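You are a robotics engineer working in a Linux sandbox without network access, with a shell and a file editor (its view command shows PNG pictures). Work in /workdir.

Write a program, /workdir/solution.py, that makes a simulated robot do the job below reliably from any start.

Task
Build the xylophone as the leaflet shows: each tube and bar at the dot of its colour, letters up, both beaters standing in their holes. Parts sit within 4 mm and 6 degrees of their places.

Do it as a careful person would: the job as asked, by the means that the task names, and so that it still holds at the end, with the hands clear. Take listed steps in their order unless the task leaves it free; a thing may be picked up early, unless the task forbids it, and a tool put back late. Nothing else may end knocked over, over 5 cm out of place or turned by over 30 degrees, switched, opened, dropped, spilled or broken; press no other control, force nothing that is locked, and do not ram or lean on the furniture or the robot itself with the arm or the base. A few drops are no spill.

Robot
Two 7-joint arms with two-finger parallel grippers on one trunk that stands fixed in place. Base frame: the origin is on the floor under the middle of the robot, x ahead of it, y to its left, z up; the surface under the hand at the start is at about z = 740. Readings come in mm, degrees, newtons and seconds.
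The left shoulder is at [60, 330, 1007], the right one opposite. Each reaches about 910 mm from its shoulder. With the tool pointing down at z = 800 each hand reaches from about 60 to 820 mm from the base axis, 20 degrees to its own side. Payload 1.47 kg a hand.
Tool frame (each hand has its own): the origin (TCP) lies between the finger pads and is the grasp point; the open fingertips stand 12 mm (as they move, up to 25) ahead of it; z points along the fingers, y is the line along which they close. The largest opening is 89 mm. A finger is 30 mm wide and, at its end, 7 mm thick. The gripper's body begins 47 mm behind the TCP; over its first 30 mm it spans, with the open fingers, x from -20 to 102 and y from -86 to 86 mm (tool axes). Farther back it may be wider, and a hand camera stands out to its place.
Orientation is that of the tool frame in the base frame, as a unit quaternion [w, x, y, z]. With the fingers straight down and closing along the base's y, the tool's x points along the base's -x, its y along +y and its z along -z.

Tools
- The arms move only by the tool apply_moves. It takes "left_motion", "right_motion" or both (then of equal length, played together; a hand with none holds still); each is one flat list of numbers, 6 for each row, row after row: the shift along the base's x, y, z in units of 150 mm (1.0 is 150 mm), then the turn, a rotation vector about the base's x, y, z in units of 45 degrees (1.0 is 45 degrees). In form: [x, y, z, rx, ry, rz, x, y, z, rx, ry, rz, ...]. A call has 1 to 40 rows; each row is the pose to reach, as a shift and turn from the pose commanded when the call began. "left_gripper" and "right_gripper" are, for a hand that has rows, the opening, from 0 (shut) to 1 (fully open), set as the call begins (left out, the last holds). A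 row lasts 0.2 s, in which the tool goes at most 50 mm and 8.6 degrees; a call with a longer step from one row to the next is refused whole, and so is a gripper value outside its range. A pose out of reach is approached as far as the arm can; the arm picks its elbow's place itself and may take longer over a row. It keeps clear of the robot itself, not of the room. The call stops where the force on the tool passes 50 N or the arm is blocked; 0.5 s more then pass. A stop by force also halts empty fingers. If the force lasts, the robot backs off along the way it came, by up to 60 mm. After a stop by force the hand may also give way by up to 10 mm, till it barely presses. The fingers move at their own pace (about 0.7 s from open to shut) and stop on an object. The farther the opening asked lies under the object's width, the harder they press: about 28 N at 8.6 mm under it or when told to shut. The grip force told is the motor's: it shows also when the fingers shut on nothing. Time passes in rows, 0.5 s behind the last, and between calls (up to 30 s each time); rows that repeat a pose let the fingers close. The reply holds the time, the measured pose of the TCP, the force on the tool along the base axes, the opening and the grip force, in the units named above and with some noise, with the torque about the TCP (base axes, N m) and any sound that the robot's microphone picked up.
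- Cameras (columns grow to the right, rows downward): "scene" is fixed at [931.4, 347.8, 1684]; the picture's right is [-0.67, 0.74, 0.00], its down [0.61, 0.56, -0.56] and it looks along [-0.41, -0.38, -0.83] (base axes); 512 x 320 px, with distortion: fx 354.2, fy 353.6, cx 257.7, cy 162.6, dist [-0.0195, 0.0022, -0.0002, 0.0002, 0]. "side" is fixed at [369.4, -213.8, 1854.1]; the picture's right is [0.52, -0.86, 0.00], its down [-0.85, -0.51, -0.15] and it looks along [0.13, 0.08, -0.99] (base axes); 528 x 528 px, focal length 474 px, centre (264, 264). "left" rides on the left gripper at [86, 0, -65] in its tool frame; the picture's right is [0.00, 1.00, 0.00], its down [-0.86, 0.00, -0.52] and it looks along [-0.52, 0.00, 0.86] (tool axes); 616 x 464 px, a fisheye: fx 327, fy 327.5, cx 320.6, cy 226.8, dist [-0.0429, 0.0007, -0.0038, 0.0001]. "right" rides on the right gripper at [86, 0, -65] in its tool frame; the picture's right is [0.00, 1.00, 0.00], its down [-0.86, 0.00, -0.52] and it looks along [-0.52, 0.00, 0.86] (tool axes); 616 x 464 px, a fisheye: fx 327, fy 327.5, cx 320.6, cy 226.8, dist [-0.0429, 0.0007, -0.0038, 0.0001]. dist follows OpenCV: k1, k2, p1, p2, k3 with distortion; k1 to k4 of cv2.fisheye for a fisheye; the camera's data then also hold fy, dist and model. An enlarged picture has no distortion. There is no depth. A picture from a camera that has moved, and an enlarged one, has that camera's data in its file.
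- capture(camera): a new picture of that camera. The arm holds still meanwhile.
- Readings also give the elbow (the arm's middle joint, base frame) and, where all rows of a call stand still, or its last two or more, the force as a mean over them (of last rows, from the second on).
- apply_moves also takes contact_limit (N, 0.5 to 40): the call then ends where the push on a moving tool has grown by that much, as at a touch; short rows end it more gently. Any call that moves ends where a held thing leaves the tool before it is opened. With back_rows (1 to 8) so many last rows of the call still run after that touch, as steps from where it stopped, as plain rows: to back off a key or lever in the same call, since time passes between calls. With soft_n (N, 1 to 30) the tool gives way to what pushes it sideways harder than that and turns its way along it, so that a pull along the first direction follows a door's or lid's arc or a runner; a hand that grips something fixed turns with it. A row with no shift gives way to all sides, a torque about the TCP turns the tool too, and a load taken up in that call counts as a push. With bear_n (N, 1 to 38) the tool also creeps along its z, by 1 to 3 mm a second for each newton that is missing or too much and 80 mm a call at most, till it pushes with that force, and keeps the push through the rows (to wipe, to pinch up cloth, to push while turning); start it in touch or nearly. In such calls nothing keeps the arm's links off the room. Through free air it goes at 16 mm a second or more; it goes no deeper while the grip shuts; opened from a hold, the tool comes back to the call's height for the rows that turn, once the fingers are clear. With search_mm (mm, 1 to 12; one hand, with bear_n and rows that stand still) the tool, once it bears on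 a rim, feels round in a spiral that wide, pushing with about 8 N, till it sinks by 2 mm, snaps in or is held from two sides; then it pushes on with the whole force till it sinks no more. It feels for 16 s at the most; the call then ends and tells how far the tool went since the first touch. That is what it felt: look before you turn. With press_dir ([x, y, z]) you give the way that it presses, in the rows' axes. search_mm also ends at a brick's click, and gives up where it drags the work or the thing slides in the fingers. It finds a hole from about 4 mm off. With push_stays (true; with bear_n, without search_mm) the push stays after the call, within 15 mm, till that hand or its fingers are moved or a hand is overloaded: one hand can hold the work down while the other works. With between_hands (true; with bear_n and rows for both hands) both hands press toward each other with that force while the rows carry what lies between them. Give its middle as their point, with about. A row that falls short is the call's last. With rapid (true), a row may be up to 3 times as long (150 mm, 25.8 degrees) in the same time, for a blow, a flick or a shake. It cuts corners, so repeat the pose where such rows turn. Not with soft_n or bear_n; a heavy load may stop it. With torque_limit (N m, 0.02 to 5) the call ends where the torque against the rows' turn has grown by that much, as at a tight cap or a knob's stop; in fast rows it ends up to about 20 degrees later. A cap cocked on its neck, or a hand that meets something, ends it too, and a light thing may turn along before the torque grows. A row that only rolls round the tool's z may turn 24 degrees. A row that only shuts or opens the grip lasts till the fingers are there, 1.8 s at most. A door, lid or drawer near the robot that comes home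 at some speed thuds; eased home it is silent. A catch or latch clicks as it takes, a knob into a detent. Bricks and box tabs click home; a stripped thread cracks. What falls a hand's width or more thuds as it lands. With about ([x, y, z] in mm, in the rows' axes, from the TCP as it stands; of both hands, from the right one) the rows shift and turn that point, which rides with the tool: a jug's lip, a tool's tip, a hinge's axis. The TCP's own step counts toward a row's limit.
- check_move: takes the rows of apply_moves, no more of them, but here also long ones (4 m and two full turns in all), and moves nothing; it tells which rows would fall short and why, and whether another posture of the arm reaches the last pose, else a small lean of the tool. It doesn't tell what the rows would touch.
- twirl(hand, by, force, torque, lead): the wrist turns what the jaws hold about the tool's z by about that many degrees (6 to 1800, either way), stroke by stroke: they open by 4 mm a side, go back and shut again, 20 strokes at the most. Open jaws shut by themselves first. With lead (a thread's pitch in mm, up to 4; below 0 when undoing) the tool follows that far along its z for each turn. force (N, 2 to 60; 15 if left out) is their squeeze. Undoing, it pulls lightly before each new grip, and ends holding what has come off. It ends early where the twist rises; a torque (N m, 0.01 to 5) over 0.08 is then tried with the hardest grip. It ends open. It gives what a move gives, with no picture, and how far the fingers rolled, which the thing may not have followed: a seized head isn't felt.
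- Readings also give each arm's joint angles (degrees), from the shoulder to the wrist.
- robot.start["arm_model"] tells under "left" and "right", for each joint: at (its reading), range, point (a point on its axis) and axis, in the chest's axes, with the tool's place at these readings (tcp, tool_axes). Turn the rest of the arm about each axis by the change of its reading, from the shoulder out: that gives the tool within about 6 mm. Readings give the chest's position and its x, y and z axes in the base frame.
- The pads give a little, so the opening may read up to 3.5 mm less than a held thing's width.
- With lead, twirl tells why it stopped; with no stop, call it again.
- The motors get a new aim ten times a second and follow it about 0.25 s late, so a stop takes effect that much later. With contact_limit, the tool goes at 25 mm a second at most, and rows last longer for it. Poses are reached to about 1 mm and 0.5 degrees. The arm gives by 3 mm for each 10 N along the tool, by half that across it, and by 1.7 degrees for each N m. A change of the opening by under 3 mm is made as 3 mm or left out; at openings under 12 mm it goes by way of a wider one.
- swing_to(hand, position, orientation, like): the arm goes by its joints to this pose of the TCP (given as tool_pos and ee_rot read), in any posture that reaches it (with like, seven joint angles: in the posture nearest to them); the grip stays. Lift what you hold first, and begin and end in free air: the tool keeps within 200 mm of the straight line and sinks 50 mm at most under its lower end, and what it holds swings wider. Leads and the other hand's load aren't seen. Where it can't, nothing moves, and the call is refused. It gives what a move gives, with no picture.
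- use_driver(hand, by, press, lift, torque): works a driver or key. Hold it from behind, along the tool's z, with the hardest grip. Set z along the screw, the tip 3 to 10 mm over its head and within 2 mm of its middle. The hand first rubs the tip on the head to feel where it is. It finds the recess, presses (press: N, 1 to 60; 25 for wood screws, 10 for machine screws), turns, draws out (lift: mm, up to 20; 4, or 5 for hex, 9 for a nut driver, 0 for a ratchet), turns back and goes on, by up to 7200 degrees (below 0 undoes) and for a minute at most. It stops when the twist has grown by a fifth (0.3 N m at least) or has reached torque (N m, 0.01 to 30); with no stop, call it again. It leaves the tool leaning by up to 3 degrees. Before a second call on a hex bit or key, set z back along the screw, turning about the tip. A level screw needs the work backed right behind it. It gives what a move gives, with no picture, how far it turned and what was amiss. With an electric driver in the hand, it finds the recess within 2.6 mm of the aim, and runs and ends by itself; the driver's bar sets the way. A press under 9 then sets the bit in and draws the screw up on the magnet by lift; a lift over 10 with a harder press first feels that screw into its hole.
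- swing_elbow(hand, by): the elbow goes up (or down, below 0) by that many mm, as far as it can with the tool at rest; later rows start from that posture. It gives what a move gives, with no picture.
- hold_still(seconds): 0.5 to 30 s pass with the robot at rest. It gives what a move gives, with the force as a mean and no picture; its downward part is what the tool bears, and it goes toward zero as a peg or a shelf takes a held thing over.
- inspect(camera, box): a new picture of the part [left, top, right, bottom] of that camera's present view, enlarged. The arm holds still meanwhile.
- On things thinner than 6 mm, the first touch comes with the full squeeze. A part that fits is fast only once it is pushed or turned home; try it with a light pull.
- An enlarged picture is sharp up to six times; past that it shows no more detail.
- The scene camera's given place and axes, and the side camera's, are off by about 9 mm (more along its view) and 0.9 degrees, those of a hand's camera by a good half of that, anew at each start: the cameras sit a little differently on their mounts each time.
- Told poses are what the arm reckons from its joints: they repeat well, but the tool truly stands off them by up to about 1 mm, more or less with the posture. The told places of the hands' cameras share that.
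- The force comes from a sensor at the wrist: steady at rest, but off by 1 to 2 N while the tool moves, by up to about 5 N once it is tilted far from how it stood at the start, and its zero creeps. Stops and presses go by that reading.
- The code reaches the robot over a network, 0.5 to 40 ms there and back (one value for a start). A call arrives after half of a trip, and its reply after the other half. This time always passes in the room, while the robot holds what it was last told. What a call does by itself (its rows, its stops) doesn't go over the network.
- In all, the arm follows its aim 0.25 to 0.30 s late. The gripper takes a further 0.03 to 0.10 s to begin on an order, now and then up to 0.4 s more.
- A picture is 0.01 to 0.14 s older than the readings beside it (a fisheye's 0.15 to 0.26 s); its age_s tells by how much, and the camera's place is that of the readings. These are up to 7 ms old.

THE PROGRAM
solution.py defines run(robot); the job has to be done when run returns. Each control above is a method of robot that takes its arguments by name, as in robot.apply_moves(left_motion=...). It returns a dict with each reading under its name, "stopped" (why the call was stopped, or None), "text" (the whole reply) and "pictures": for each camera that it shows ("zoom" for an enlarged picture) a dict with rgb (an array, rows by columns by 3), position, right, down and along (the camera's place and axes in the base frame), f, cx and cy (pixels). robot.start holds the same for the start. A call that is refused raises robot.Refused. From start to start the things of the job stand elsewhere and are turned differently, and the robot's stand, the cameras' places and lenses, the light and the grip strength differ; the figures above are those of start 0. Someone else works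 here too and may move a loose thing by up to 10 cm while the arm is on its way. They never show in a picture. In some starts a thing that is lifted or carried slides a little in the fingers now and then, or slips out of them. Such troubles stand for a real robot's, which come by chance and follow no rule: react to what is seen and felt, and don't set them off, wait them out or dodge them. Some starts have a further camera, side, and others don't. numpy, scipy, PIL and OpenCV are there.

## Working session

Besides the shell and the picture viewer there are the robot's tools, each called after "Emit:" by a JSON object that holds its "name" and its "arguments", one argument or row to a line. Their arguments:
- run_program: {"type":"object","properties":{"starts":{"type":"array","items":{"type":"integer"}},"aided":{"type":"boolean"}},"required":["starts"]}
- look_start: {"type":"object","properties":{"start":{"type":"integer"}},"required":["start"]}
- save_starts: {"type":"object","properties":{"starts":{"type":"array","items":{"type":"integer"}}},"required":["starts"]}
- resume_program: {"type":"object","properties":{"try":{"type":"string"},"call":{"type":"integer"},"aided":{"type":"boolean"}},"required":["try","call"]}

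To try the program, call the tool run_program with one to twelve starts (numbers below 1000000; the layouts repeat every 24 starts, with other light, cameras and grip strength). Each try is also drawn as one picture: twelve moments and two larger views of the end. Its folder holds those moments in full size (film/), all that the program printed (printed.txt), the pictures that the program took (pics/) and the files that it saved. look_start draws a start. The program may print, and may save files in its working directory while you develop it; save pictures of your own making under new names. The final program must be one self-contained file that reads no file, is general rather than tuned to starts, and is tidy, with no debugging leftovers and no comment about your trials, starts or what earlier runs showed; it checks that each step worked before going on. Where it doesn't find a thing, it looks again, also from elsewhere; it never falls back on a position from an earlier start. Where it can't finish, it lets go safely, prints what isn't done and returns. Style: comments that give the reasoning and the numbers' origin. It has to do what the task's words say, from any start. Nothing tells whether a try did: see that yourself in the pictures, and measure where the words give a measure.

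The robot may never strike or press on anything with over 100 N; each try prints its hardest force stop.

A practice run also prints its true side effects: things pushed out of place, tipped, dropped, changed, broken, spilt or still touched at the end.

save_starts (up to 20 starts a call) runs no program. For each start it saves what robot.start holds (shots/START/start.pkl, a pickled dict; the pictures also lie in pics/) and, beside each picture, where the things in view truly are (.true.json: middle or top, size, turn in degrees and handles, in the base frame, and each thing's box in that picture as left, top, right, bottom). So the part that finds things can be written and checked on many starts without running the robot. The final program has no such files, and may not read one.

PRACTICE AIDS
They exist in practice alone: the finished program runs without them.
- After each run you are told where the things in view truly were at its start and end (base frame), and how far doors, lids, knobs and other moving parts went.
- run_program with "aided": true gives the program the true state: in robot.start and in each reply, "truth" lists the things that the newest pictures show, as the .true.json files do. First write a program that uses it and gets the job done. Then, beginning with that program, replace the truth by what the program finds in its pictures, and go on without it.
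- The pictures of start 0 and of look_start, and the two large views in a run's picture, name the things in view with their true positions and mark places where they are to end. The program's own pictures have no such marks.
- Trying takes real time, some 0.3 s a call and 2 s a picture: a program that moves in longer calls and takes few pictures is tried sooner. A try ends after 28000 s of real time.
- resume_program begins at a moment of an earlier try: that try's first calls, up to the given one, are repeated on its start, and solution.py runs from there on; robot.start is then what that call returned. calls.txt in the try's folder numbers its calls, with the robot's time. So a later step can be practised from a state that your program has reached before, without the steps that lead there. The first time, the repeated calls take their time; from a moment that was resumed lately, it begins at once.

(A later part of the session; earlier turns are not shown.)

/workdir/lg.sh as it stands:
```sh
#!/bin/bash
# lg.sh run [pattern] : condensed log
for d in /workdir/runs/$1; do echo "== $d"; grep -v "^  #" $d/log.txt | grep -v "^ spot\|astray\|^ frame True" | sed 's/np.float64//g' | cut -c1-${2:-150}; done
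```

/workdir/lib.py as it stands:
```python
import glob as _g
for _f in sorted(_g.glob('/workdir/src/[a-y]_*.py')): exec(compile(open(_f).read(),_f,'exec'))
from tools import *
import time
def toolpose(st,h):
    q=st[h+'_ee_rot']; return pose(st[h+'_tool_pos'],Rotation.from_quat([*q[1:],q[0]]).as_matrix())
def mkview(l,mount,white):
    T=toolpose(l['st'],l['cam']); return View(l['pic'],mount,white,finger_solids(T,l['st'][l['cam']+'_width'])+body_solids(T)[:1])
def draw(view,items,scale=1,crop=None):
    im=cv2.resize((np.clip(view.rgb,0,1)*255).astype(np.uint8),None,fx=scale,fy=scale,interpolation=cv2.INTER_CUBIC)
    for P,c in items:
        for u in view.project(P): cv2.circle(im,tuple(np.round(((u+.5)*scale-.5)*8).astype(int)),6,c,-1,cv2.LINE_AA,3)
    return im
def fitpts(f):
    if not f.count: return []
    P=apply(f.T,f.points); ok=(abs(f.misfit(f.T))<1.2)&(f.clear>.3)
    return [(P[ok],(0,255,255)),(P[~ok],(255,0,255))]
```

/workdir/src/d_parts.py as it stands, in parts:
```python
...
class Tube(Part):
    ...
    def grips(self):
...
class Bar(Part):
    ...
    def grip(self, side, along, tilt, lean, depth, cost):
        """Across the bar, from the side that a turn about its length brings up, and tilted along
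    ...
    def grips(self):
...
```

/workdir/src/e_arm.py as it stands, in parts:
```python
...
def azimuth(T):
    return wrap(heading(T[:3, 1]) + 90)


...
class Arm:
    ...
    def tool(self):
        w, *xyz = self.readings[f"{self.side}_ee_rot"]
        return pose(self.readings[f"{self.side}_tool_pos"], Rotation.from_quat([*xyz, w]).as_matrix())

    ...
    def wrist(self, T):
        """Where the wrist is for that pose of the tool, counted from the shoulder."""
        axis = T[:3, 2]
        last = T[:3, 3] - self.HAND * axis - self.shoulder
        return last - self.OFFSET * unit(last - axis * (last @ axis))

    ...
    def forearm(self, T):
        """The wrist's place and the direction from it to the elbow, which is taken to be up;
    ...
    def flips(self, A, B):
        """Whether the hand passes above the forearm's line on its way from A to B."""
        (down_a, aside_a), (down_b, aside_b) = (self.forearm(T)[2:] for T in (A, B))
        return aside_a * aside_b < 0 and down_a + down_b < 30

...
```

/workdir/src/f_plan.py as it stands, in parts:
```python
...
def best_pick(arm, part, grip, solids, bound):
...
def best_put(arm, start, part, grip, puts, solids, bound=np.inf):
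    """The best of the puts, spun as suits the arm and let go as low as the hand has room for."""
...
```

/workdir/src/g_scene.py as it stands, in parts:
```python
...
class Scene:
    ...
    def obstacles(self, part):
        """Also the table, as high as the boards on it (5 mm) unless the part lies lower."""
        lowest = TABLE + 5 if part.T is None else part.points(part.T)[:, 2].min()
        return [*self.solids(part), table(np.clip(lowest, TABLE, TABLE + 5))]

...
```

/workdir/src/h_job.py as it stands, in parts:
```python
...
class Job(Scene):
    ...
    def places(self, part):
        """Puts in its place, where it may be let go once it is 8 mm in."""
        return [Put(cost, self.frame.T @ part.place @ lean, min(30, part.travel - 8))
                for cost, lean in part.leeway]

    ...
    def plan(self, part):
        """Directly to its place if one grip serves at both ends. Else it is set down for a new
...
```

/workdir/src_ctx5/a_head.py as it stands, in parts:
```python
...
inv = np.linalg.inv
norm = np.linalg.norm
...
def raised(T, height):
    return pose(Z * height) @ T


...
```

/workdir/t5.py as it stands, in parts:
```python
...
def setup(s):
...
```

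```bash
cd /workdir; cat > t19.py <<'EOF'
from t5 import *
for s in (2,6,10,11,14,19):
    J=setup(s)
    for p in J.parts[:12]: p.T=J.frame.T@p.place; p.seated=True
    for p in J.beaters:
        pl=J.plan(p); a=pl.arm; put=best_put(a,pl.tool,p,pl.grip,J.places(p),J.obstacles(p)); T=put.goal@inv(pl.grip.T)
        f=lambda T:(np.round(a.forearm(T)[2:]).tolist(),round(norm(a.wrist(T))),round(azimuth(T)))
        print(s,p.name,round(pl.cost,1),'pick',pl.tool[:2,3].round(),f(pl.tool),'put',T[:2,3].round(),f(T),f(raised(T,100)),a.flips(pl.tool,T))
        out=[]
        for g in p.grips()[:3]:
            pk=best_pick(a,p,g,J.obstacles(p),99); pt=pk and best_put(a,pk.tool,p,g,J.places(p),J.obstacles(p)); out.append(pt and (round(pk.cost,1),round(pt.cost,1)))
        print('     upright grips',out)
        p.T=J.frame.T@p.place; p.seated=True
EOF
OMP_NUM_THREADS=1 python3 t19.py
```

```text
2 beater 1 2.6 pick [763. 324.] ([29.0, -18.0], 537, 30) put [780.  53.] ([38.0, -4.0], 596, -14) ([55.0, -4.0], 627, -14) False
     upright grips [None, None, (np.float64(0.4), np.float64(0.7))]
2 beater 2 3.4 pick [752. 237.] ([-8.0, -41.0], 480, 30) put [786. -22.] ([9.0, -43.0], 599, 16) ([18.0, -44.0], 615, 16) False
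     upright grips [None, None, None]
6 beater 1 3.9 pick [693. 340.] ([-3.0, 50.0], 438, -45) put [ 752. -129.] ([8.0, 37.0], 609, -69) ([18.0, 37.0], 623, -69) False
     upright grips [None, None, None]
6 beater 2 3.5 pick [688. 234.] ([-11.0, -43.0], 421, 30) put [ 674. -175.] ([11.0, -47.0], 597, 6) ([19.0, -47.0], 613, 6) False
     upright grips [None, None, None]
10 beater 1 3.5 pick [697. 338.] ([-3.0, 50.0], 441, -45) put [ 678. -164.] ([5.0, 40.0], 576, -77) ([14.0, 41.0], 592, -77) False
     upright grips [None, None, None]
10 beater 2 1.6 pick [706. 241.] ([33.0, -11.0], 505, 15) put [ 609. -178.] ([49.0, -5.0], 602, -32) ([67.0, -5.0], 636, -32) False
     upright grips [None, (np.float64(0.2), np.float64(1.0)), (np.float64(0.5), np.float64(0.5))]
11 beater 1 1.4 pick [770. 426.] ([38.0, 4.0], 560, 0) put [786. 121.] ([50.0, -0.0], 608, -15) ([69.0, -0.0], 642, -15) False
     upright grips [None, (np.float64(0.0), np.float64(1.1)), (np.float64(0.4), np.float64(0.1))]
11 beater 2 3.4 pick [758. 332.] ([-1.0, -48.0], 498, 45) put [790.  47.] ([2.0, -38.0], 563, 15) ([11.0, -39.0], 579, 15) False
     upright grips [None, None, (np.float64(0.4), np.float64(1.5))]
14 beater 1 3.3 pick [740. 437.] ([-8.0, 42.0], 474, -30) put [798.  71.] ([-1.0, 35.0], 555, -52) ([9.0, 35.0], 571, -52) False
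     upright grips [None, None, (np.float64(0.4), np.float64(1.5))]
14 beater 2 3.5 pick [741. 331.] ([-2.0, -48.0], 481, 45) put [782. -17.] ([2.0, -35.0], 576, 8) ([12.0, -36.0], 591, 8) False
     upright grips [None, None, None]
19 beater 1 3.3 pick [714. 327.] ([-4.0, 48.0], 455, -45) put [806.  13.] ([5.0, 37.0], 589, -58) ([14.0, 37.0], 604, -58) False
     upright grips [None, None, None]
19 beater 2 3.5 pick [727. 224.] ([-8.0, -42.0], 461, 30) put [781. -73.] ([4.0, -33.0], 597, 2) ([14.0, -33.0], 611, 2) False
     upright grips [None, None, None]
```

Emit:
{"name": "run_program", "arguments": {
  "starts": [59,26,38,43,36,37]
}}

```text
start 59: the program ran to its end; ended at 786 s after 447 calls; force stops 0; side effects: none; picture: runs/017_start59/film.png
truly, at the start (base frame, mm): xylophone frame middle [658.0, 49.0, 810.0], turned 15.0 degrees; red resonator middle [705.0, 429.0, 788.0], turned -92.0 degrees; red bar middle [629.0, -225.0, 760.0], turned -179.0 degrees; orange resonator middle [641.0, 281.0, 778.0], turned -69.0 degrees; orange bar middle [813.0, -255.0, 760.0], turned -13.0 degrees; yellow resonator middle [736.0, 233.0, 774.0], turned -153.0 degrees; yellow bar middle [513.0, -226.0, 760.0], turned -179.0 degrees; green resonator middle [635.0, 432.0, 774.0], turned -92.0 degrees; green bar middle [687.0, -225.0, 760.0], turned -179.0 degrees; blue resonator middle [566.0, 434.0, 771.0], turned -92.0 degrees; blue bar middle [571.0, -226.0, 760.0], turned -179.0 degrees; purple resonator middle [581.0, 247.0, 761.0], turned 105.0 degrees; purple bar middle [745.0, -224.0, 760.0], turned -179.0 degrees; xylophone beater middle [775.0, 426.0, 837.0], turned -92.0 degrees; xylophone beater middle [772.0, 346.0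, 837.0], turned -92.0 degrees; bar board middle [658.0, -225.0, 746.0], turned -89.0 degrees
truly, at the end (base frame, mm): xylophone frame middle [658.0, 49.0, 810.0], turned 15.0 degrees; red resonator middle [525.0, 13.0, 809.0], turned -135.0 degrees; red bar middle [526.0, 15.0, 865.0], turned -165.0 degrees; orange resonator middle [570.0, 24.0, 814.0], turned -78.0 degrees; orange bar middle [569.0, 24.0, 865.0], turned 14.0 degrees; yellow resonator middle [614.0, 36.0, 818.0], turned 176.0 degrees; yellow bar middle [614.0, 37.0, 865.0], turned -165.0 degrees; green resonator middle [658.0, 48.0, 823.0], turned -22.0 degrees; green bar middle [658.0, 49.0, 865.0], turned -164.0 degrees; blue resonator middle [703.0, 61.0, 826.0], turned -122.0 degrees; blue bar middle [703.0, 61.0, 865.0], turned -166.0 degrees; purple resonator middle [748.0, 72.0, 830.0], turned -14.0 degrees; purple bar middle [748.0, 72.0, 865.0], turned 15.0 degrees; xylophone beater middle [812.0, 52.0, 883.0], turned -78.0 degrees; xylophone beater middle [794.0, 119.0, 883.0], turned -91.0 degrees; recorder foot joint middle [579.0, 580.0, 762.0], turned -90.0 degrees
purple bar: it can't be put there as it is held
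purple bar: the left arm was stopped: stopped in row 4 (left hand): the held thing left the tool
purple bar: the fingers met something on the way down
The xylophone is built.

start 26: the program ran to its end; ended at 639 s after 373 calls; force stops 0; side effects: none; picture: runs/017_start26/film.png
truly, at the start (base frame, mm): xylophone frame middle [654.0, -23.0, 810.0], turned 16.0 degrees; red resonator middle [699.0, 326.0, 788.0], turned -90.0 degrees; red bar middle [641.0, -320.0, 760.0], turned -179.0 degrees; orange resonator middle [572.0, 135.0, 778.0], turned -27.0 degrees; orange bar middle [815.0, -315.0, 760.0], turned -179.0 degrees; yellow resonator middle [699.0, 246.0, 779.0], turned -90.0 degrees; yellow bar middle [525.0, -357.0, 760.0], turned -3.0 degrees; green resonator middle [629.0, 326.0, 774.0], turned -90.0 degrees; green bar middle [699.0, -318.0, 760.0], turned -179.0 degrees; blue resonator middle [501.0, 368.0, 766.0], turned -142.0 degrees; blue bar middle [583.0, -321.0, 760.0], turned -179.0 degrees; purple resonator middle [629.0, 246.0, 766.0], turned -90.0 degrees; purple bar middle [757.0, -317.0, 760.0], turned -179.0 degrees; xylophone beater middle [768.0, 327.0, 838.0], turned -90.0 degrees; xylophone beater middle [769.0, 247.0, 837.0], turned -90.0 degrees; recorder middle joint middle [517.0, 555.0, 760.0], turned -90.0 degrees
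truly, at the end (base frame, mm): xylophone frame middle [654.0, -23.0, 810.0], turned 16.0 degrees; red resonator middle [522.0, -62.0, 809.0], turned -118.0 degrees; red bar middle [522.0, -61.0, 865.0], turned -164.0 degrees; orange resonator middle [567.0, -48.0, 814.0], turned -25.0 degrees; orange bar middle [566.0, -48.0, 865.0], turned 16.0 degrees; yellow resonator middle [611.0, -36.0, 818.0], turned -107.0 degrees; yellow bar middle [610.0, -36.0, 865.0], turned 16.0 degrees; green resonator middle [655.0, -23.0, 823.0], turned -105.0 degrees; green bar middle [653.0, -23.0, 865.0], turned -164.0 degrees; blue resonator middle [698.0, -10.0, 826.0], turned -169.0 degrees; blue bar middle [698.0, -10.0, 865.0], turned -165.0 degrees; purple resonator middle [742.0, 2.0, 830.0], turned -88.0 degrees; purple bar middle [743.0, 3.0, 865.0], turned -164.0 degrees; xylophone beater middle [784.0, 53.0, 883.0], turned -133.0 degrees; xylophone beater middle [804.0, -14.0, 883.0], turned -103.0 degrees; recorder middle joint middle [517.0, 555.0, 760.0], turned -90.0 degrees
The xylophone is built.

start 38: the program ran to its end; ended at 1623 s after 761 calls; force stops 0; side effects: none; picture: runs/017_start38/film.png
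truly, at the start (base frame, mm): xylophone frame middle [660.0, 38.0, 810.0], turned -7.0 degrees; red resonator middle [734.0, 480.0, 783.0], turned 96.0 degrees; red bar middle [631.0, -230.0, 760.0], turned 180.0 degrees; orange resonator middle [684.0, 344.0, 783.0], turned -165.0 degrees; orange bar middle [815.0, -157.0, 756.0], turned -174.0 degrees; yellow resonator middle [691.0, 222.0, 774.0], turned -75.0 degrees; yellow bar middle [515.0, -230.0, 760.0], turned 180.0 degrees; green resonator middle [615.0, 425.0, 774.0], turned -90.0 degrees; green bar middle [689.0, -230.0, 760.0], turned 180.0 degrees; blue resonator middle [495.0, 453.0, 766.0], turned 130.0 degrees; blue bar middle [573.0, -230.0, 760.0], turned 180.0 degrees; purple resonator middle [564.0, 230.0, 761.0], turned -21.0 degrees; purple bar middle [747.0, -230.0, 760.0], turned 180.0 degrees; xylophone beater middle [757.0, 427.0, 838.0], turned -90.0 degrees; xylophone beater middle [755.0, 345.0, 837.0], turned -90.0 degrees; recorder middle joint middle [517.0, 655.0, 760.0], turned -90.0 degrees
truly, at the end (base frame, mm): xylophone frame middle [660.0, 38.0, 810.0], turned -7.0 degrees; red resonator middle [523.0, 55.0, 809.0], turned 55.0 degrees; red bar middle [522.0, 54.0, 865.0], turned 173.0 degrees; orange resonator middle [568.0, 49.0, 814.0], turned -82.0 degrees; orange bar middle [568.0, 50.0, 865.0], turned 174.0 degrees; yellow resonator middle [614.0, 44.0, 818.0], turned -96.0 degrees; yellow bar middle [614.0, 44.0, 865.0], turned -7.0 degrees; green resonator middle [659.0, 38.0, 823.0], turned -97.0 degrees; green bar middle [661.0, 39.0, 865.0], turned 173.0 degrees; blue resonator middle [705.0, 33.0, 826.0], turned -163.0 degrees; blue bar middle [705.0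, 33.0, 865.0], turned 174.0 degrees; purple resonator middle [752.0, 27.0, 830.0], turned -82.0 degrees; purple bar middle [751.0, 27.0, 865.0], turned 173.0 degrees; xylophone beater middle [799.0, -15.0, 883.0], turned -126.0 degrees; xylophone beater middle [810.0, 55.0, 882.0], turned -111.0 degrees; recorder foot joint middle [579.0, 580.0, 762.0], turned -90.0 degrees
orange bar: the fingers shut to 0 mm, not 35
orange bar: the fingertips didn't meet it
orange bar: the fingertips didn't meet it
orange bar: the fingertips didn't meet it
orange bar: the fingertips didn't meet it
orange bar: the fingertips didn't meet it
orange bar: the fingers shut to 14 mm, not 24
orange bar: the fingers shut to 0 mm, not 24
orange bar: the fingers met something on the way down
orange bar: the fingers shut to 0 mm, not 34
orange bar: the fingers shut to 0 mm, not 34
orange bar: the fingers met something on the way down
The xylophone is built.

start 43: the program ran to its end; ended at 662 s after 387 calls; force stops 0; side effects: none; picture: runs/017_start43/film.png
truly, at the start (base frame, mm): xylophone frame middle [666.0, -5.0, 810.0], turned -13.0 degrees; red resonator middle [660.0, 299.0, 788.0], turned -79.0 degrees; red bar middle [632.0, -322.0, 760.0], turned -177.0 degrees; orange resonator middle [538.0, 194.0, 783.0], turned -79.0 degrees; orange bar middle [805.0, -313.0, 760.0], turned -177.0 degrees; yellow resonator middle [675.0, 221.0, 779.0], turned -79.0 degrees; yellow bar middle [516.0, -329.0, 760.0], turned -177.0 degrees; green resonator middle [744.0, 400.0, 769.0], turned -87.0 degrees; green bar middle [678.0, -213.0, 754.0], turned 180.0 degrees; blue resonator middle [522.0, 273.0, 771.0], turned -79.0 degrees; blue bar middle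 [574.0, -326.0, 760.0], turned -177.0 degrees; purple resonator middle [606.0, 207.0, 766.0], turned -79.0 degrees; purple bar middle [739.0, -269.0, 759.0], turned -2.0 degrees; xylophone beater middle [728.0, 313.0, 837.0], turned -79.0 degrees; xylophone beater middle [744.0, 234.0, 837.0], turned -79.0 degrees; tube board middle [628.0, 252.0, 762.0], turned -79.0 degrees
truly, at the end (base frame, mm): xylophone frame middle [666.0, -5.0, 810.0], turned -13.0 degrees; red resonator middle [531.0, 25.0, 809.0], turned -103.0 degrees; red bar middle [531.0, 25.0, 865.0], turned 167.0 degrees; orange resonator middle [577.0, 16.0, 814.0], turned -124.0 degrees; orange bar middle [576.0, 15.0, 865.0], turned -12.0 degrees; yellow resonator middle [621.0, 5.0, 818.0], turned -74.0 degrees; yellow bar middle [621.0, 4.0, 865.0], turned 167.0 degrees; green resonator middle [665.0, -5.0, 823.0], turned -88.0 degrees; green bar middle [666.0, -5.0, 865.0], turned 167.0 degrees; blue resonator middle [711.0, -15.0, 826.0], turned -119.0 degrees; blue bar middle [710.0, -15.0, 865.0], turned 167.0 degrees; purple resonator middle [755.0, -25.0, 830.0], turned 161.0 degrees; purple bar middle [755.0, -25.0, 865.0], turned -13.0 degrees; xylophone beater middle [817.0, -4.0, 882.0], turned -91.0 degrees; xylophone beater middle [799.0, -70.0, 883.0], turned -91.0 degrees; recorder middle joint middle [517.0, 555.0, 760.0], turned -90.0 degrees
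The xylophone is built.

start 36: the program ran to its end; ended at 660 s after 369 calls; force stops 0; side effects: none; picture: runs/017_start36/film.png
truly, at the start (base frame, mm): xylophone frame middle [646.0, -81.0, 810.0], turned -169.0 degrees; red resonator middle [614.0, 326.0, 788.0], turned 72.0 degrees; red bar middle [649.0, -315.0, 760.0], turned -178.0 degrees; orange resonator middle [545.0, 245.0, 783.0], turned -90.0 degrees; orange bar middle [823.0, -310.0, 760.0], turned -178.0 degrees; yellow resonator middle [685.0, 245.0, 779.0], turned -90.0 degrees; yellow bar middle [533.0, -318.0, 760.0], turned -178.0 degrees; green resonator middle [496.0, 254.0, 769.0], turned -74.0 degrees; green bar middle [707.0, -313.0, 760.0], turned -178.0 degrees; blue resonator middle [684.0, 324.0, 771.0], turned -113.0 degrees; blue bar middle [591.0, -317.0, 760.0], turned -178.0 degrees; purple resonator middle [537.0, 132.0, 761.0], turned -77.0 degrees; purple bar middle [765.0, -311.0, 760.0], turned -178.0 degrees; xylophone beater middle [757.0, 327.0, 838.0], turned -90.0 degrees; xylophone beater middle [755.0, 245.0, 838.0], turned -90.0 degrees; recorder middle joint middle [517.0, 555.0, 760.0], turned -90.0 degrees
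truly, at the end (base frame, mm): xylophone frame middle [646.0, -80.0, 810.0], turned -169.0 degrees; red resonator middle [782.0, -54.0, 809.0], turned 103.0 degrees; red bar middle [782.0, -53.0, 865.0], turned -170.0 degrees; orange resonator middle [737.0, -62.0, 814.0], turned -19.0 degrees; orange bar middle [736.0, -62.0, 865.0], turned -169.0 degrees; yellow resonator middle [692.0, -72.0, 818.0], turned -122.0 degrees; yellow bar middle [691.0, -72.0, 865.0], turned -169.0 degrees; green resonator middle [646.0, -80.0, 823.0], turned -125.0 degrees; green bar middle [646.0, -81.0, 865.0], turned -169.0 degrees; blue resonator middle [601.0, -89.0, 826.0], turned -155.0 degrees; blue bar middle [600.0, -89.0, 865.0], turned -169.0 degrees; purple resonator middle [555.0, -99.0, 830.0], turned 160.0 degrees; purple bar middle [556.0, -99.0, 865.0], turned -170.0 degrees; xylophone beater middle [507.0, -144.0, 883.0], turned -109.0 degrees; xylophone beater middle [495.0, -74.0, 882.0], turned -94.0 degrees; recorder middle joint middle [517.0, 555.0, 760.0], turned -90.0 degrees
The xylophone is built.

start 37: the program ran to its end; ended at 915 s after 564 calls; force stops 0; side effects: none; picture: runs/017_start37/film.png
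truly, at the start (base frame, mm): xylophone frame middle [679.0, 25.0, 810.0], turned -180.0 degrees; red resonator middle [696.0, 326.0, 788.0], turned -87.0 degrees; red bar middle [646.0, -289.0, 760.0], turned -177.0 degrees; orange resonator middle [559.0, 240.0, 783.0], turned -87.0 degrees; orange bar middle [820.0, -281.0, 760.0], turned -177.0 degrees; yellow resonator middle [734.0, 194.0, 774.0], turned 83.0 degrees; yellow bar middle [530.0, -295.0, 760.0], turned -177.0 degrees; green resonator middle [626.0, 323.0, 774.0], turned -87.0 degrees; green bar middle [708.0, -257.0, 760.0], turned 9.0 degrees; blue resonator middle [609.0, 376.0, 766.0], turned 103.0 degrees; blue bar middle [588.0, -292.0, 760.0], turned -177.0 degrees; purple resonator middle [551.0, 154.0, 761.0], turned 6.0 degrees; purple bar middle [762.0, -284.0, 760.0], turned -177.0 degrees; xylophone beater middle [767.0, 331.0, 838.0], turned -87.0 degrees; xylophone beater middle [769.0, 250.0, 838.0], turned -87.0 degrees; recorder middle joint middle [517.0, 555.0, 760.0], turned -90.0 degrees
truly, at the end (base frame, mm): xylophone frame middle [679.0, 25.0, 810.0], turned -180.0 degrees; red resonator middle [816.0, 26.0, 809.0], turned -38.0 degrees; red bar middle [817.0, 27.0, 865.0], turned 0.0 degrees; orange resonator middle [771.0, 24.0, 814.0], turned -75.0 degrees; orange bar middle [771.0, 25.0, 865.0], turned -180.0 degrees; yellow resonator middle [725.0, 25.0, 818.0], turned 55.0 degrees; yellow bar middle [724.0, 25.0, 865.0], turned 180.0 degrees; green resonator middle [678.0, 25.0, 823.0], turned 1.0 degrees; green bar middle [679.0, 25.0, 865.0], turned 0.0 degrees; blue resonator middle [633.0, 24.0, 826.0], turned 88.0 degrees; blue bar middle [632.0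, 24.0, 865.0], turned -180.0 degrees; purple resonator middle [587.0, 24.0, 830.0], turned 1.0 degrees; purple bar middle [587.0, 25.0, 865.0], turned -180.0 degrees; xylophone beater middle [534.0, -12.0, 883.0], turned -102.0 degrees; xylophone beater middle [532.0, 59.0, 883.0], turned -87.0 degrees; recorder middle joint middle [517.0, 555.0, 760.0], turned -90.0 degrees
red tube: it doesn't go in
green tube: the left arm was stopped: stopped in row 10 (left hand): the held thing left the tool
The xylophone is built.
```

```bash
cd /workdir; ./lg.sh 017_start38 130 | awk '/INSTALL orange bar/{f=1} f' | head -150
```

```text
INSTALL orange bar call 201 cpu 164
 close v44 0.99 [814 -158 763] 
 close v45 0.99 [815 -157 764] 
 PICK 10.2 r az-82 tilt22 lean-19 open 51 direct
SETBACK #209 the fingers shut to 0 mm, not 35
 close v47 0.95 [841 -157 761] 
 close v48 0.9 [839 -157 761] 
 DRAG 19.7 r az-28 tilt50 lean0 [-18 -8 0]
SETBACK #225 the fingertips didn't meet it
 close v50 0.59 False 
 SPOT v51 orange bar 0.97 [840 -167 762] 
 close v52 1.0 [839 -168 760] 
 close v53 0.91 [840 -169 761] 
 close v54 0.98 [840 -168 761] 
 close v55 0.88 [840 -168 761] 
 DRAG 19.8 r az35 tilt31 lean0 [-18 -9 0]
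SETBACK #255 the fingertips didn't meet it
 close v57 0.96 [838 -154 761] 
 close v58 0.96 [837 -155 761] 
 close v59 0.99 [834 -157 760] 
 close v60 1.0 [837 -155 761] 
 DRAG 19.6 r az-24 tilt31 lean0 [-18 -10 0]
SETBACK #279 the fingertips didn't meet it
 close v62 0.99 [836 -170 761] 
 close v63 0.97 [840 -167 760] 
 close v64 0.97 [839 -172 760] 
 DRAG 19.0 r az-23 tilt31 lean0 [-20 -2 0]
SETBACK #297 the fingertips didn't meet it
 close v66 0.94 [842 -180 760] 
 DRAG 18.9 r az35 tilt31 lean0 [-20 -2 0]
SETBACK #309 the fingertips didn't meet it
 close v68 0.92 [838 -169 761] 
 close v69 0.95 [838 -169 761] 
 PICK 27.5 r az95 tilt30 lean41 open 32 STAGE
SETBACK #324 the fingers shut to 14 mm, not 24
 close v71 0.87 [837 -166 762] 
 close v72 0.98 [838 -168 761] 
 PICK 29.0 r az-86 tilt5 lean-39 open 32 STAGE
SETBACK #340 the fingers shut to 0 mm, not 24
 close v74 0.8 [819 -158 780] 
 close v75 0.96 [862 -171 755] 
 close v76 0.9 [864 -168 755] 
 DRAG 21.6 r az-3 tilt31 lean0 [-45 -16 0]
 close v77 0.97 [846 -174 756] 
 close v78 0.89 [846 -175 755] 
 DRAG 19.9 r az-30 tilt50 lean0 [-18 -8 0]
 close v79 0.98 [843 -176 755] 
 close v80 0.88 [843 -175 755] 
 DRAG 20.0 r az-30 tilt50 lean0 [-34 -34 0]
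 close v81 0.95 [845 -176 755] 
 close v82 0.9 [845 -176 755] 
 DRAG 20.0 r az-30 tilt50 lean0 [-34 -34 0]
 close v83 0.93 [844 -178 754] 
 close v84 0.91 [842 -178 755] 
 DRAG 20.1 r az-30 tilt50 lean0 [-34 -34 0]
 close v85 0.94 [844 -179 755] 
 close v86 0.89 [843 -179 755] 
 DRAG 20.1 r az-30 tilt50 lean0 [-34 -34 0]
INSTALL yellow bar call 427 cpu 247
 close v87 0.99 [506 -234 767] 
 PICK 2.3 r az-94 tilt30 lean0 open 48 direct
 grip v88 0.62/81 best0.65 [-1.5 0.5 -1 -0.3 0.6 0] 
 grip v89 0.81/81 [0.2 0.1 -0.3 0.8 0.3 0.4] 
 peck in az83 tilt30 lean1
 let go [614 43 873] tilt 0
 CHECK v90 yellow bar 0.99 [0.1 0.7 -0.3 0 1.5 -0.4] 
INSTALL green bar call 447 cpu 252
 close v91 1.0 [680 -245 768] 
 close v92 0.98 [680 -245 766] 
 PICK 2.5 r az86 tilt29 lean0 open 48 direct
 grip v93 0.93/78 [1 0.3 -2.5 0.1 2.2 -0.1] 
 grip v94 0.90/79 [-0.1 0.4 0 0.5 0 0.1] 
 peck in az83 tilt29 lean1
 let go [660 38 884] tilt 0
 CHECK v95 green bar 0.9 [0.6 0.5 -0.8 0 -0.5 0.1] 
INSTALL blue bar call 469 cpu 257
 close v96 1.0 [564 -237 767] 
 PICK 2.7 r az86 tilt31 lean-0 open 48 direct
 grip v97 0.96/76 [-0.2 0.1 -0.4 -0.5 0.3 0] 
 grip v98 1.00/77 [-0.3 0.3 -0.4 0 -0.1 0] 
 peck in az84 tilt31 lean-0
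 let go [705 32 881] tilt 0
 CHECK v99 blue bar 0.99 [0.3 0 -1.6 0.2 0.1 0.5] 
INSTALL purple bar call 489 cpu 258
 close v100 1.0 [737 -248 764] 
 close v101 1.0 [738 -248 767] 
 PICK 4.3 r az86 tilt43 lean0 open 48 direct
 grip v102 0.88/67 [0.1 0.5 -0.8 -1.7 1.2 -1.6] 
 grip v103 0.97/66 [0.2 -0.1 -0.2 1.9 0.3 1.7] 
 peck in az83 tilt42 lean0
 let go [752 26 880] tilt 0
 CHECK v104 purple bar 0.99 [-0.8 -0.5 1 -1 -0.1 -0.4] 
INSTALL beater 1 call 511 cpu 261
 close v105 1.0 [755 344 917] 
 PICK 3.1 l az45 tilt61 lean-0 open 40 direct
 grip v106 0.92/26 [2 0.7 -0.2 0 0 0] 
 tip v107 [0 0 0 0 -0.3 0] sup 0.74 socket 0.78 [-1.5 -0.6] 
 grip v108 1.00/27 [-0.2 -0.1 -0.1 0 0 0] 
 tip v109 [0 0 0 0 -0.1 0] sup 0.99 socket 0.95 [-0.2 -0.6] 
 peck in az24 tilt61 lean0
 let go [810 55 964] tilt 1
 CHECK v110 beater 1 1.0 [1 0 -1.2 0 0 0] 
INSTALL beater 2 call 535 cpu 262
 close v111 0.93 [759 428 918] 
 close v112 0.98 [760 428 918] 
 PICK 3.0 l az45 tilt59 lean-1 open 40 direct
 grip v113 0.92/26 [0.5 0.7 -0.8 0 0 0] 
 tip v114 [0 0 0 -0.1 -0.2 -0.2] sup 0.69 socket 0.00 [0 0] 
 grip v115 1.00/26 [0.3 0.1 -0.2 0 0 0] 
 tip v116 [0 0 0 -0.1 -0.1 -0.1] sup 1.00 socket 1.00 [-0.2 0.6] 
 peck in az9 tilt62 lean-0
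 let go [802 -15 964] tilt 1
 CHECK v117 beater 2 1.0 [-3.8 -2 -1.3 0 0 0] 
 CHECK v119 red bar 0.98 [4.3 -0.9 -0.4 -0.3 -0.1 -0.1] 
 CHECK v119 yellow bar 0.96 [5.8 0 0.2 -0.1 0.3 -0.3] 
 CHECK v120 green bar 1.0 [0.9 0.5 0.5 0.8 0.2 0] 
 CHECK v120 blue bar 1.0 [-0.2 0.5 -0.4 0.4 -1.5 0.6] 
 CHECK v120 purple bar 0.95 [0.4 -0.4 -1.9 -0.5 0.6 -0.3] 
 CHECK v121 beater 1 1.0 [0.7 -0.6 -2.3 0 0 0] 
 CHECK v121 beater 2 1.0 [-4.3 -2.2 -2.3 0 0 0] 
INSTALL orange bar call 575 cpu 265
 close v122 0.88 [843 -185 755] 
 DRAG 8.3 r az-31 tilt50 lean0 [-90 1 0]
 close v123 0.88 [828 -184 754] 
 close v124 0.55 False 
 SPOT v125 orange bar 0.75 [807 -419 884] 
 close v126 0.74 [741 -402 873] 
 close v127 0.58 False 
 SPOT v128 orange bar 0.86 [679 -376 791] 
 close v129 0.67 [587 -386 761] 
 SPOT v128 orange bar 0.86 [662 -374 768] 
 close v130 0.69 [659 -373 758] 
 SPOT v131 orange bar 1.0 [829 -186 755] 
 close v132 0.88 [829 -185 755] 
 close v133 0.95 [828 -185 755] 
 PICK 14.1 r az89 tilt15 lean14 open 51 direct
SETBACK #628 the fingers met something on the way down
 close v135 0.89 [828 -186 755] 
 close v136 0.99 [830 -186 755] 
 close v137 0.91 [829 -186 756] 
 close v138 1.0 [830 -186 755] 
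 PICK 14.1 r az89 tilt4 lean15 open 50 direct
SETBACK #652 the fingers shut to 0 mm, not 34
 close v140 0.85 [837 -184 759] 
 close v141 0.96 [839 -185 755] 
 close v142 0.83 [838 -185 755] 
 DRAG 7.7 r az33 tilt31 lean0 [-90 -5 0]
 close v143 0.94 [805 -187 755] 
 close v144 0.95 [806 -187 754] 
 PICK 9.4 r az89 tilt16 lean11 open 50 direct
```

```bash
cd /workdir; awk '/INSTALL orange bar call 201/{f=1} f' runs/017_start38/log.txt | head -48 | cut -c1-190; OMP_NUM_THREADS=1 python3 dbg.py 017_start38 44: 45: 47: 75: 132: 135:
```

```text
INSTALL orange bar call 201 cpu 164
  #202 r apply n3  [520.9, 44.7, 1013.0] F [0.7, 0.4, 0.8] w 39.3 q [1, 10, 32, 107, 26, 46, -65] t 450.4 
  #203 r swing n0  [775.3, -180.4, 1027.6] F [0.4, -0.2, 0.5] w 39.3 q [32, 51, -32, 43, 0, 74, 100] t 454.3 
  #204 r apply n6 {'right_gripper': 0.57} [790.7, -178.1, 838.8] F [0.7, 0.1, 0.5] w 51.2 q [34, 60, -30, 58, 0, 52, 106] t 456.0 
  #205 VIEW 44
 close v44 0.99 [814 -158 763] 
  #206 r apply n5  [785.6, -156.7, 837.6] F [0.4, 0.0, 0.8] w 51.2 q [35, 59, -30, 60, 0, 51, 107] t 459.4 
  #207 VIEW 45
 close v45 0.99 [815 -157 764] 
 PICK 10.2 r az-82 tilt22 lean-19 open 51 direct
  #208 r apply n14 {'contact_limit': 6, 'right_gripper': 0.57} [805.1, -151.9, 781.2] F [0.4, 0.1, 1.0] w 51.2 q [31, 71, -28, 47, 1, 52, 109] t 464.4 
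  #209 r apply n3 {'right_gripper': 0.0} [806.2, -150.9, 787.4] F [0.1, -0.2, 2.3] w 0.0 q [32, 70, -28, 49, 1, 50, 109] t 466.2 stopped in row 3 (right hand): the held thing left the tool
SETBACK #209 the fingers shut to 0 mm, not 35
  #210 r apply n3 {'right_gripper': 0.4} [806.2, -150.8, 787.4] F [0.2, -0.1, 0.7] w 36.0 q [32, 70, -28, 49, 1, 50, 109] t 467.8 
  #211 r apply n3  [786.8, -153.7, 843.7] F [0.5, 0.1, 0.8] w 36.0 q [36, 59, -30, 61, 0, 50, 107] t 468.9 
  #212 r apply n6  [771.7, -157.4, 1028.3] F [0.3, -0.2, 0.7] w 36.0 q [34, 50, -31, 45, 0, 72, 101] t 470.8 
  #213 r swing n0  [626.5, 17.4, 1019.2] F [0.4, 0.1, 0.8] w 36.0 q [-9, 22, 46, 99, -27, 35, 17] t 473.3 
  #214 r apply n2 {'right_gripper': 1.0} [626.9, 17.2, 1019.1] F [0.6, -0.1, 0.8] w 88.8 q [-9, 22, 46, 99, -26, 36, 17] t 474.8 
  #215 VIEW 46
 frame True 0.92 415 [-0.31 -0.39 -0.34 0.02 -0.02 0.05]
  #216 r swing n0  [778.6, -179.8, 1027.3] F [0.2, -0.1, 0.9] w 88.4 q [28, 49, -21, 44, -7, 72, 102] t 477.8 
  #217 r apply n6 {'right_gripper': 0.57} [788.8, -176.8, 840.3] F [0.2, -0.2, 0.9] w 50.8 q [30, 56, -22, 63, -8, 49, 110] t 479.6 
  #218 VIEW 47
 spot v47 orange bar 0.95 [841 -157 761] 
 close v47 0.95 [841 -157 761] 
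  #219 r apply n6  [778.6, -179.2, 1027.5] F [0.3, -0.3, 0.8] w 50.5 q [28, 49, -22, 44, -7, 73, 102] t 485.0 
  #220 r swing n0  [830.0, -152.2, 1013.8] F [0.2, -0.1, 0.6] w 50.5 q [25, 45, -8, 61, -43, 46, 72] t 486.4 
  #221 r apply n5 {'right_gripper': 0.16} [829.1, -152.2, 855.2] F [0.2, -0.5, 0.7] w 13.5 q [27, 55, -14, 67, -49, 33, 88] t 487.9 
  #222 VIEW 48
 close v48 0.9 [839 -157 761] 
 DRAG 19.7 r az-28 tilt50 lean0 [-18 -8 0]
  #223 r apply n3 {'right_gripper': 0.0} [829.3, -152.3, 855.7] F [0.3, -0.1, 0.9] w 0.0 q [27, 55, -14, 67, -49, 33, 88] t 490.2 
  #224 r apply n3  [828.2, -153.7, 808.6] F [0.4, -0.2, 0.7] w 0.0 q [28, 61, -16, 66, -50, 31, 92] t 491.4 
  #225 r apply n12 {'contact_limit': 5} [828.8, -152.5, 789.8] F [1.2, -0.4, 3.7] w 0.0 q [28, 63, -17, 65, -51, 29, 94] t 494.3 
SETBACK #225 the fingertips didn't meet it
  #226 r apply n3 {'right_gripper': 0.4} [828.4, -150.8, 791.5] F [1.4, 0.9, 5.5] w 35.6 q [29, 63, -17, 65, -51, 29, 94] t 495.9 
  #227 r apply n3  [828.3, -152.6, 847.7] F [0.5, -0.2, 0.6] w 36.0 q [28, 56, -15, 68, -49, 32, 89] t 497.0 
  #228 r apply n6  [828.0, -152.7, 1014.6] F [0.7, 0.1, 0.9] w 36.0 q [25, 44, -8, 62, -43, 45, 73] t 498.8 
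  #229 r swing n0  [626.0, 17.1, 1018.6] F [0.5, 0.2, 1.0] w 36.0 q [-9, 22, 46, 99, -27, 35, 17] t 500.6 
  #230 r apply n2 {'right_gripper': 1.0} [626.3, 16.7, 1018.5] F [0.7, -0.1, 1.0] w 88.4 q [-9, 22, 46, 99, -26, 35, 17] t 501.5 
  #231 VIEW 49
 frame True 0.93 414 [-0.06 -0.47 -0.31 -0.01 0.01 -0.04]
  #232 r swing n0  [828.1, -152.2, 1013.5] F [0.5, -0.1, 0.9] w 88.4 q [25, 45, -8, 61, -43, 46, 73] t 504.3 
  #233 r apply n5 {'right_gripper': 0.16} [827.6, -153.6, 855.2] F [0.4, -0.1, 0.8] w 13.9 q [27, 55, -14, 68, -50, 33, 89] t 506.0 
  #234 VIEW 50
 spot v50 orange bar 0.59 [840 -169 760] 
 close v50 0.59 False 
  #235 r apply n5  [827.7, -153.6, 1014.7] F [0.0, -0.2, 0.8] w 13.9 q [25, 44, -9, 62, -42, 45, 72] t 513.7 
```

View /workdir/v/a.png

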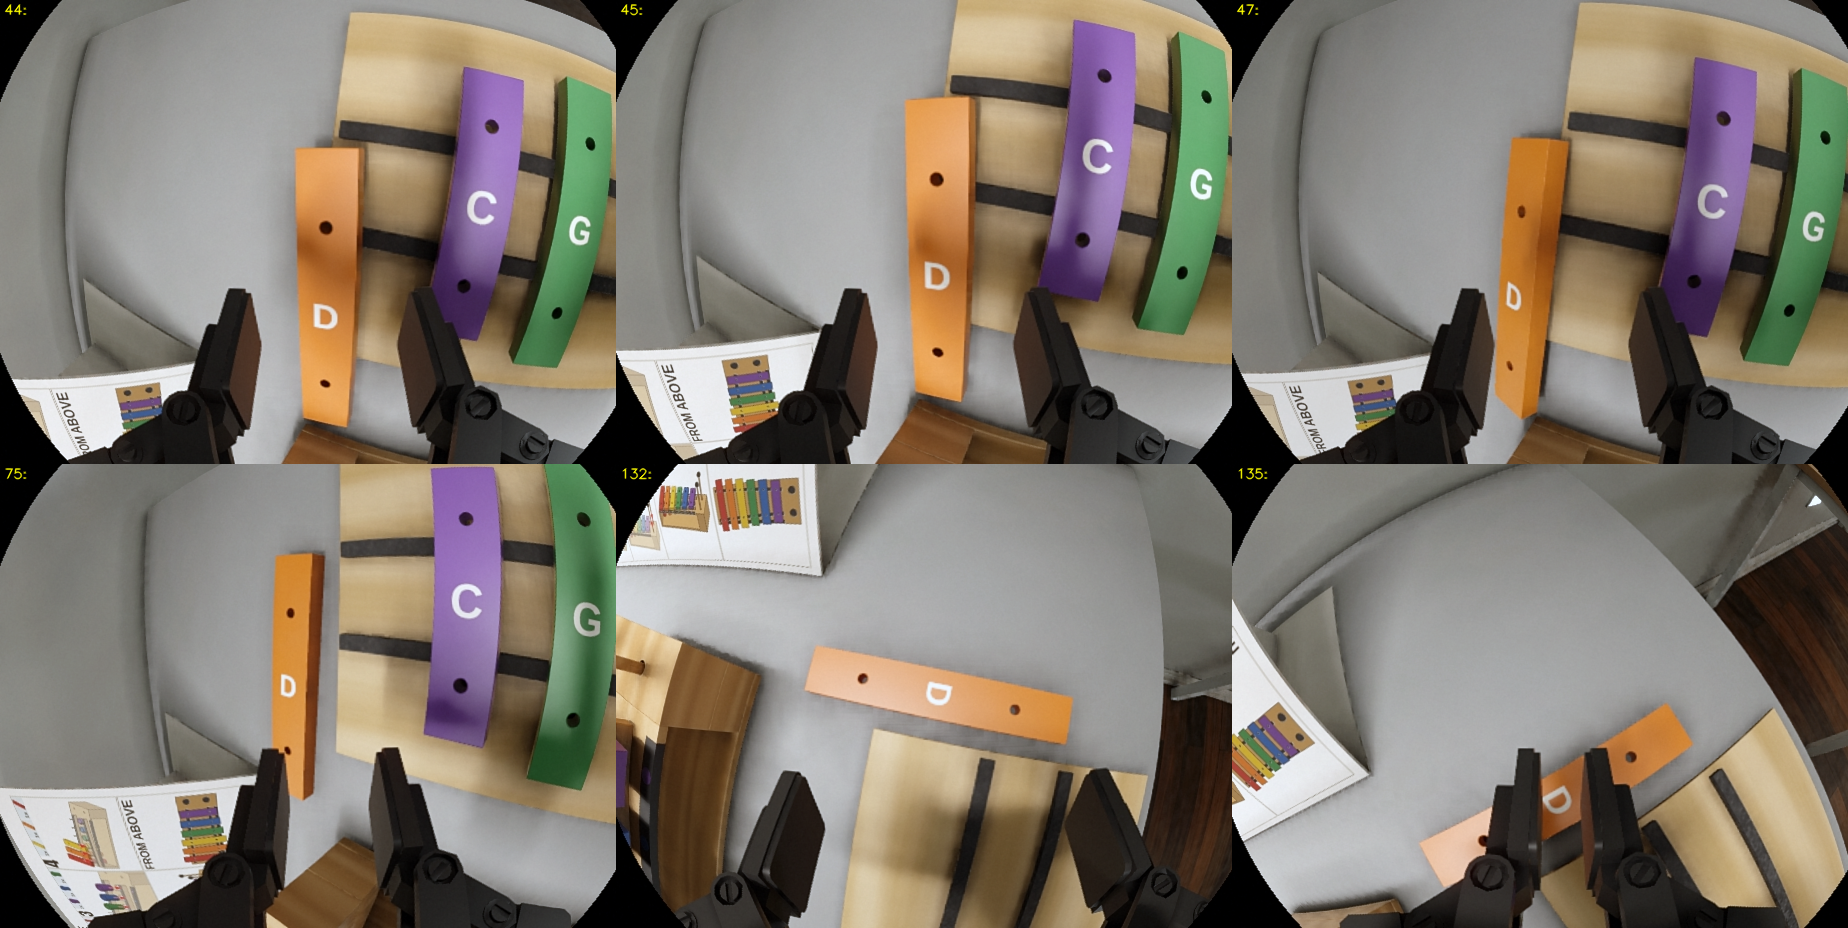

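```bash
cd /workdir; ./lg.sh 017_start59 130 | awk '/INSTALL purple bar/{f=1} /INSTALL beater 1/{f=0} f' ; ./lg.sh 017_start37 130 | awk '/INSTALL red tube/{f=1} /INSTALL orange tube/{f=0} f' | grep -v "^ peck" | head -48;  ./lg.sh 017_start37 130 | awk '/INSTALL green tube/{f=1} /INSTALL blue tube/{f=0} f'
```

```text
INSTALL purple bar call 307 cpu 146
 close v68 0.99 [745 -224 767] 
 close v69 1.0 [745 -224 768] 
 PICK 10.4 r az90 tilt31 lean19 open 51 direct
 grip v70 0.97/102 [-0.3 0 0 1.1 0.1 0.6] 
 grip v71 0.95/103 [0.4 -0.2 -0.1 0 0 0.1] 
SETBACK #321 it can't be put there as it is held
 grip v72 0.98/102 [-0.2 -0.4 -0.1 -0.3 -0.3 -0.2] 
 let go [532 224 756] tilt 1
 close v74 0.99 [533 224 757] 
 PICK 4.6 l az31 tilt29 lean-3 open 48 direct
SETBACK #341 the left arm was stopped: stopped in row 4 (left hand): the held thing left the tool
 SPOT v76 purple bar 1.0 [531 223 758] 
 close v77 0.93 [529 223 759] 
 close v78 0.97 [528 223 756] 
 close v79 0.98 [529 221 757] 
 PICK 3.8 l az-149 tilt29 lean-0 open 48 direct
SETBACK #360 the fingers met something on the way down
 close v81 0.99 [594 235 756] 
 close v82 0.99 [596 235 756] 
 PICK 5.0 l az29 tilt30 lean-1 open 48 direct
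 grip v83 0.96/89 [-1 0.4 0.7 -0.9 1 -0.5] 
 grip v84 0.94/88 [0.1 -0.2 0.1 -0.7 0.2 -0.2] 
 peck in az-75 tilt30 lean-2
 let go [748 72 874] tilt 0
 CHECK v85 purple bar 1.0 [0.6 -0.4 0.2 1.3 -0.3 0.1] 
INSTALL red tube call 61 cpu 80
 close v16 0.93 [695 326 832] 
 PICK 3.1 l az56 tilt36 lean1 open 49 direct
 grip v17 0.96/81 [0.2 0.3 -0.4 0.1 0.4 0] 
 grip v18 0.95/81 [-0.1 0.1 -0.3 0.1 -0.2 0.1] 
 grip v19 0.96/84 [0.5 -0.4 0.5 0 -0.9 0] 
 grip v20 0.96/81 [0.1 0.2 -0.6 0 1.4 0] 
 grip v21 0.95/81 [-0.2 0.1 0 -0.1 -0.4 -0.1] 
 grip v22 0.98/81 [0.3 0.1 0.2 0.2 0.2 0.1] 
 grip v23 0.96/81 [0.1 -0.1 0.1 0.2 0 0.1] 
 grip v24 0.93/81 [0.3 -0.1 -0.4 0 0.2 0] 
 grip v25 0.95/83 [0.4 0.2 -0.3 -0.2 0.5 -0.1] 
 grip v26 0.90/81 [-0.1 -0.2 0 -0.2 -0.7 -0.1] 
 grip v27 0.87/83 [0 0 0 0 0 0] 
 grip v28 0.96/82 [0 -0.1 0.1 0 -0.7 0] 
 grip v29 0.94/85 [0.1 0.3 0 0.3 0.1 0.2] 
 grip v30 0.94/84 [0.2 -0.4 -0.3 0.2 -0.1 0.1] 
 grip v31 0.88/83 [0 0 0 0 0 0] 
 grip v32 0.92/89 [-0.7 -0.1 0.9 -0.1 -1.6 -0.1] 
 grip v33 0.93/89 [0.1 0.2 0 0.3 0.4 0.2] 
 grip v34 0.93/87 [-0.1 -0.2 0 0 0.3 0] 
 grip v35 0.93/84 [0.9 0.3 -0.6 0 0.7 0] 
 grip v36 0.93/83 [0.2 0.1 0 0.1 0.6 0.1] 
 grip v37 0.98/87 [-0.6 -0.5 0.2 0 -0.8 0] 
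 grip v38 0.91/87 [0 0 0 0 0 0] 
 grip v39 0.92/89 [-0.1 0 0.6 0 -1.1 0] 
 grip v40 0.92/88 [0 0.2 -0.1 -0.3 0.6 -0.2] 
 grip v41 0.92/84 [0.2 0.1 -0.3 -0.2 0 -0.1] 
 grip v42 0.95/83 [0.3 -0.3 -0.3 -0.2 0.6 -0.1] 
SETBACK #168 it doesn't go in
 grip v43 0.93/88 [-0.5 0 0.1 -0.1 -1.1 0] 
 let go [464 348 829] tilt 0
 close v45 0.96 [458 336 827] 
 close v46 0.97 [458 337 827] 
 PICK 3.1 l az-75 tilt30 lean-7 open 49 direct
 grip v47 0.90/84 [-2.3 -0.1 2 -0.1 -0.7 -0.1] 
 grip v48 0.92/86 [0 0.1 0.2 -0.1 -0.6 0] 
 grip v49 0.96/85 [-0.1 -0.1 0.2 -0.1 -0.2 -0.1] 
 grip v50 0.94/84 [0.5 -0.1 -0.5 -0.3 0.7 -0.2] 
 grip v51 0.94/82 [0.1 -0.1 0 -0.1 0.5 -0.1] 
 grip v52 0.85/115 [0.7 0.3 -0.8 -0.6 2.1 -0.4] 
 grip v53 0.84/115 [0.2 -0.3 -0.3 -0.2 0.1 -0.1] 
 let go [815 26 855] tilt 0
 CHECK v54 red tube 1.0 [-0.3 0.1 -0.1 -1 0.1 0] 
INSTALL green tube call 258 cpu 114
 close v63 0.9 [625 322 803] 
 PICK 2.3 l az60 tilt34 lean-3 open 49 direct
SETBACK #266 the left arm was stopped: stopped in row 10 (left hand): the held thing left the tool
 SPOT v65 green tube 0.96 [656 105 758] 
 close v66 0.89 [656 105 757] 
 close v67 0.28 False 
 SPOT v68 green tube 0.92 [656 105 758] 
 close v69 0.86 [656 105 757] 
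 close v70 0.79 [656 106 756] 
 DRAG 3.5 l az-10 tilt0 lean22 [-4 48 0]
 close v71 0.84 [660 145 759] 
 PICK 19.4 l az49 tilt-1 lean-0 open 49 STAGE
 grip v72 0.67/98 best0.73 [-0.7 0 1.2 0 -0.7 0] 
 let go [474 263 758] tilt 86
 close v73 0.9 [474 265 758] 
 PICK 6.1 l az-120 tilt-37 lean-0 open 49 direct
 grip v74 0.97/108 [0.6 -0.1 0 0 -0.7 0] 
 grip v75 0.97/108 [0.2 0.1 0.4 0 -0.3 0] 
 peck in az-75 tilt48 lean-0
 let go [678 25 862] tilt 1
 CHECK v76 green tube 0.93 [-0.3 0.6 0.7 0 -0.1 0] 
```

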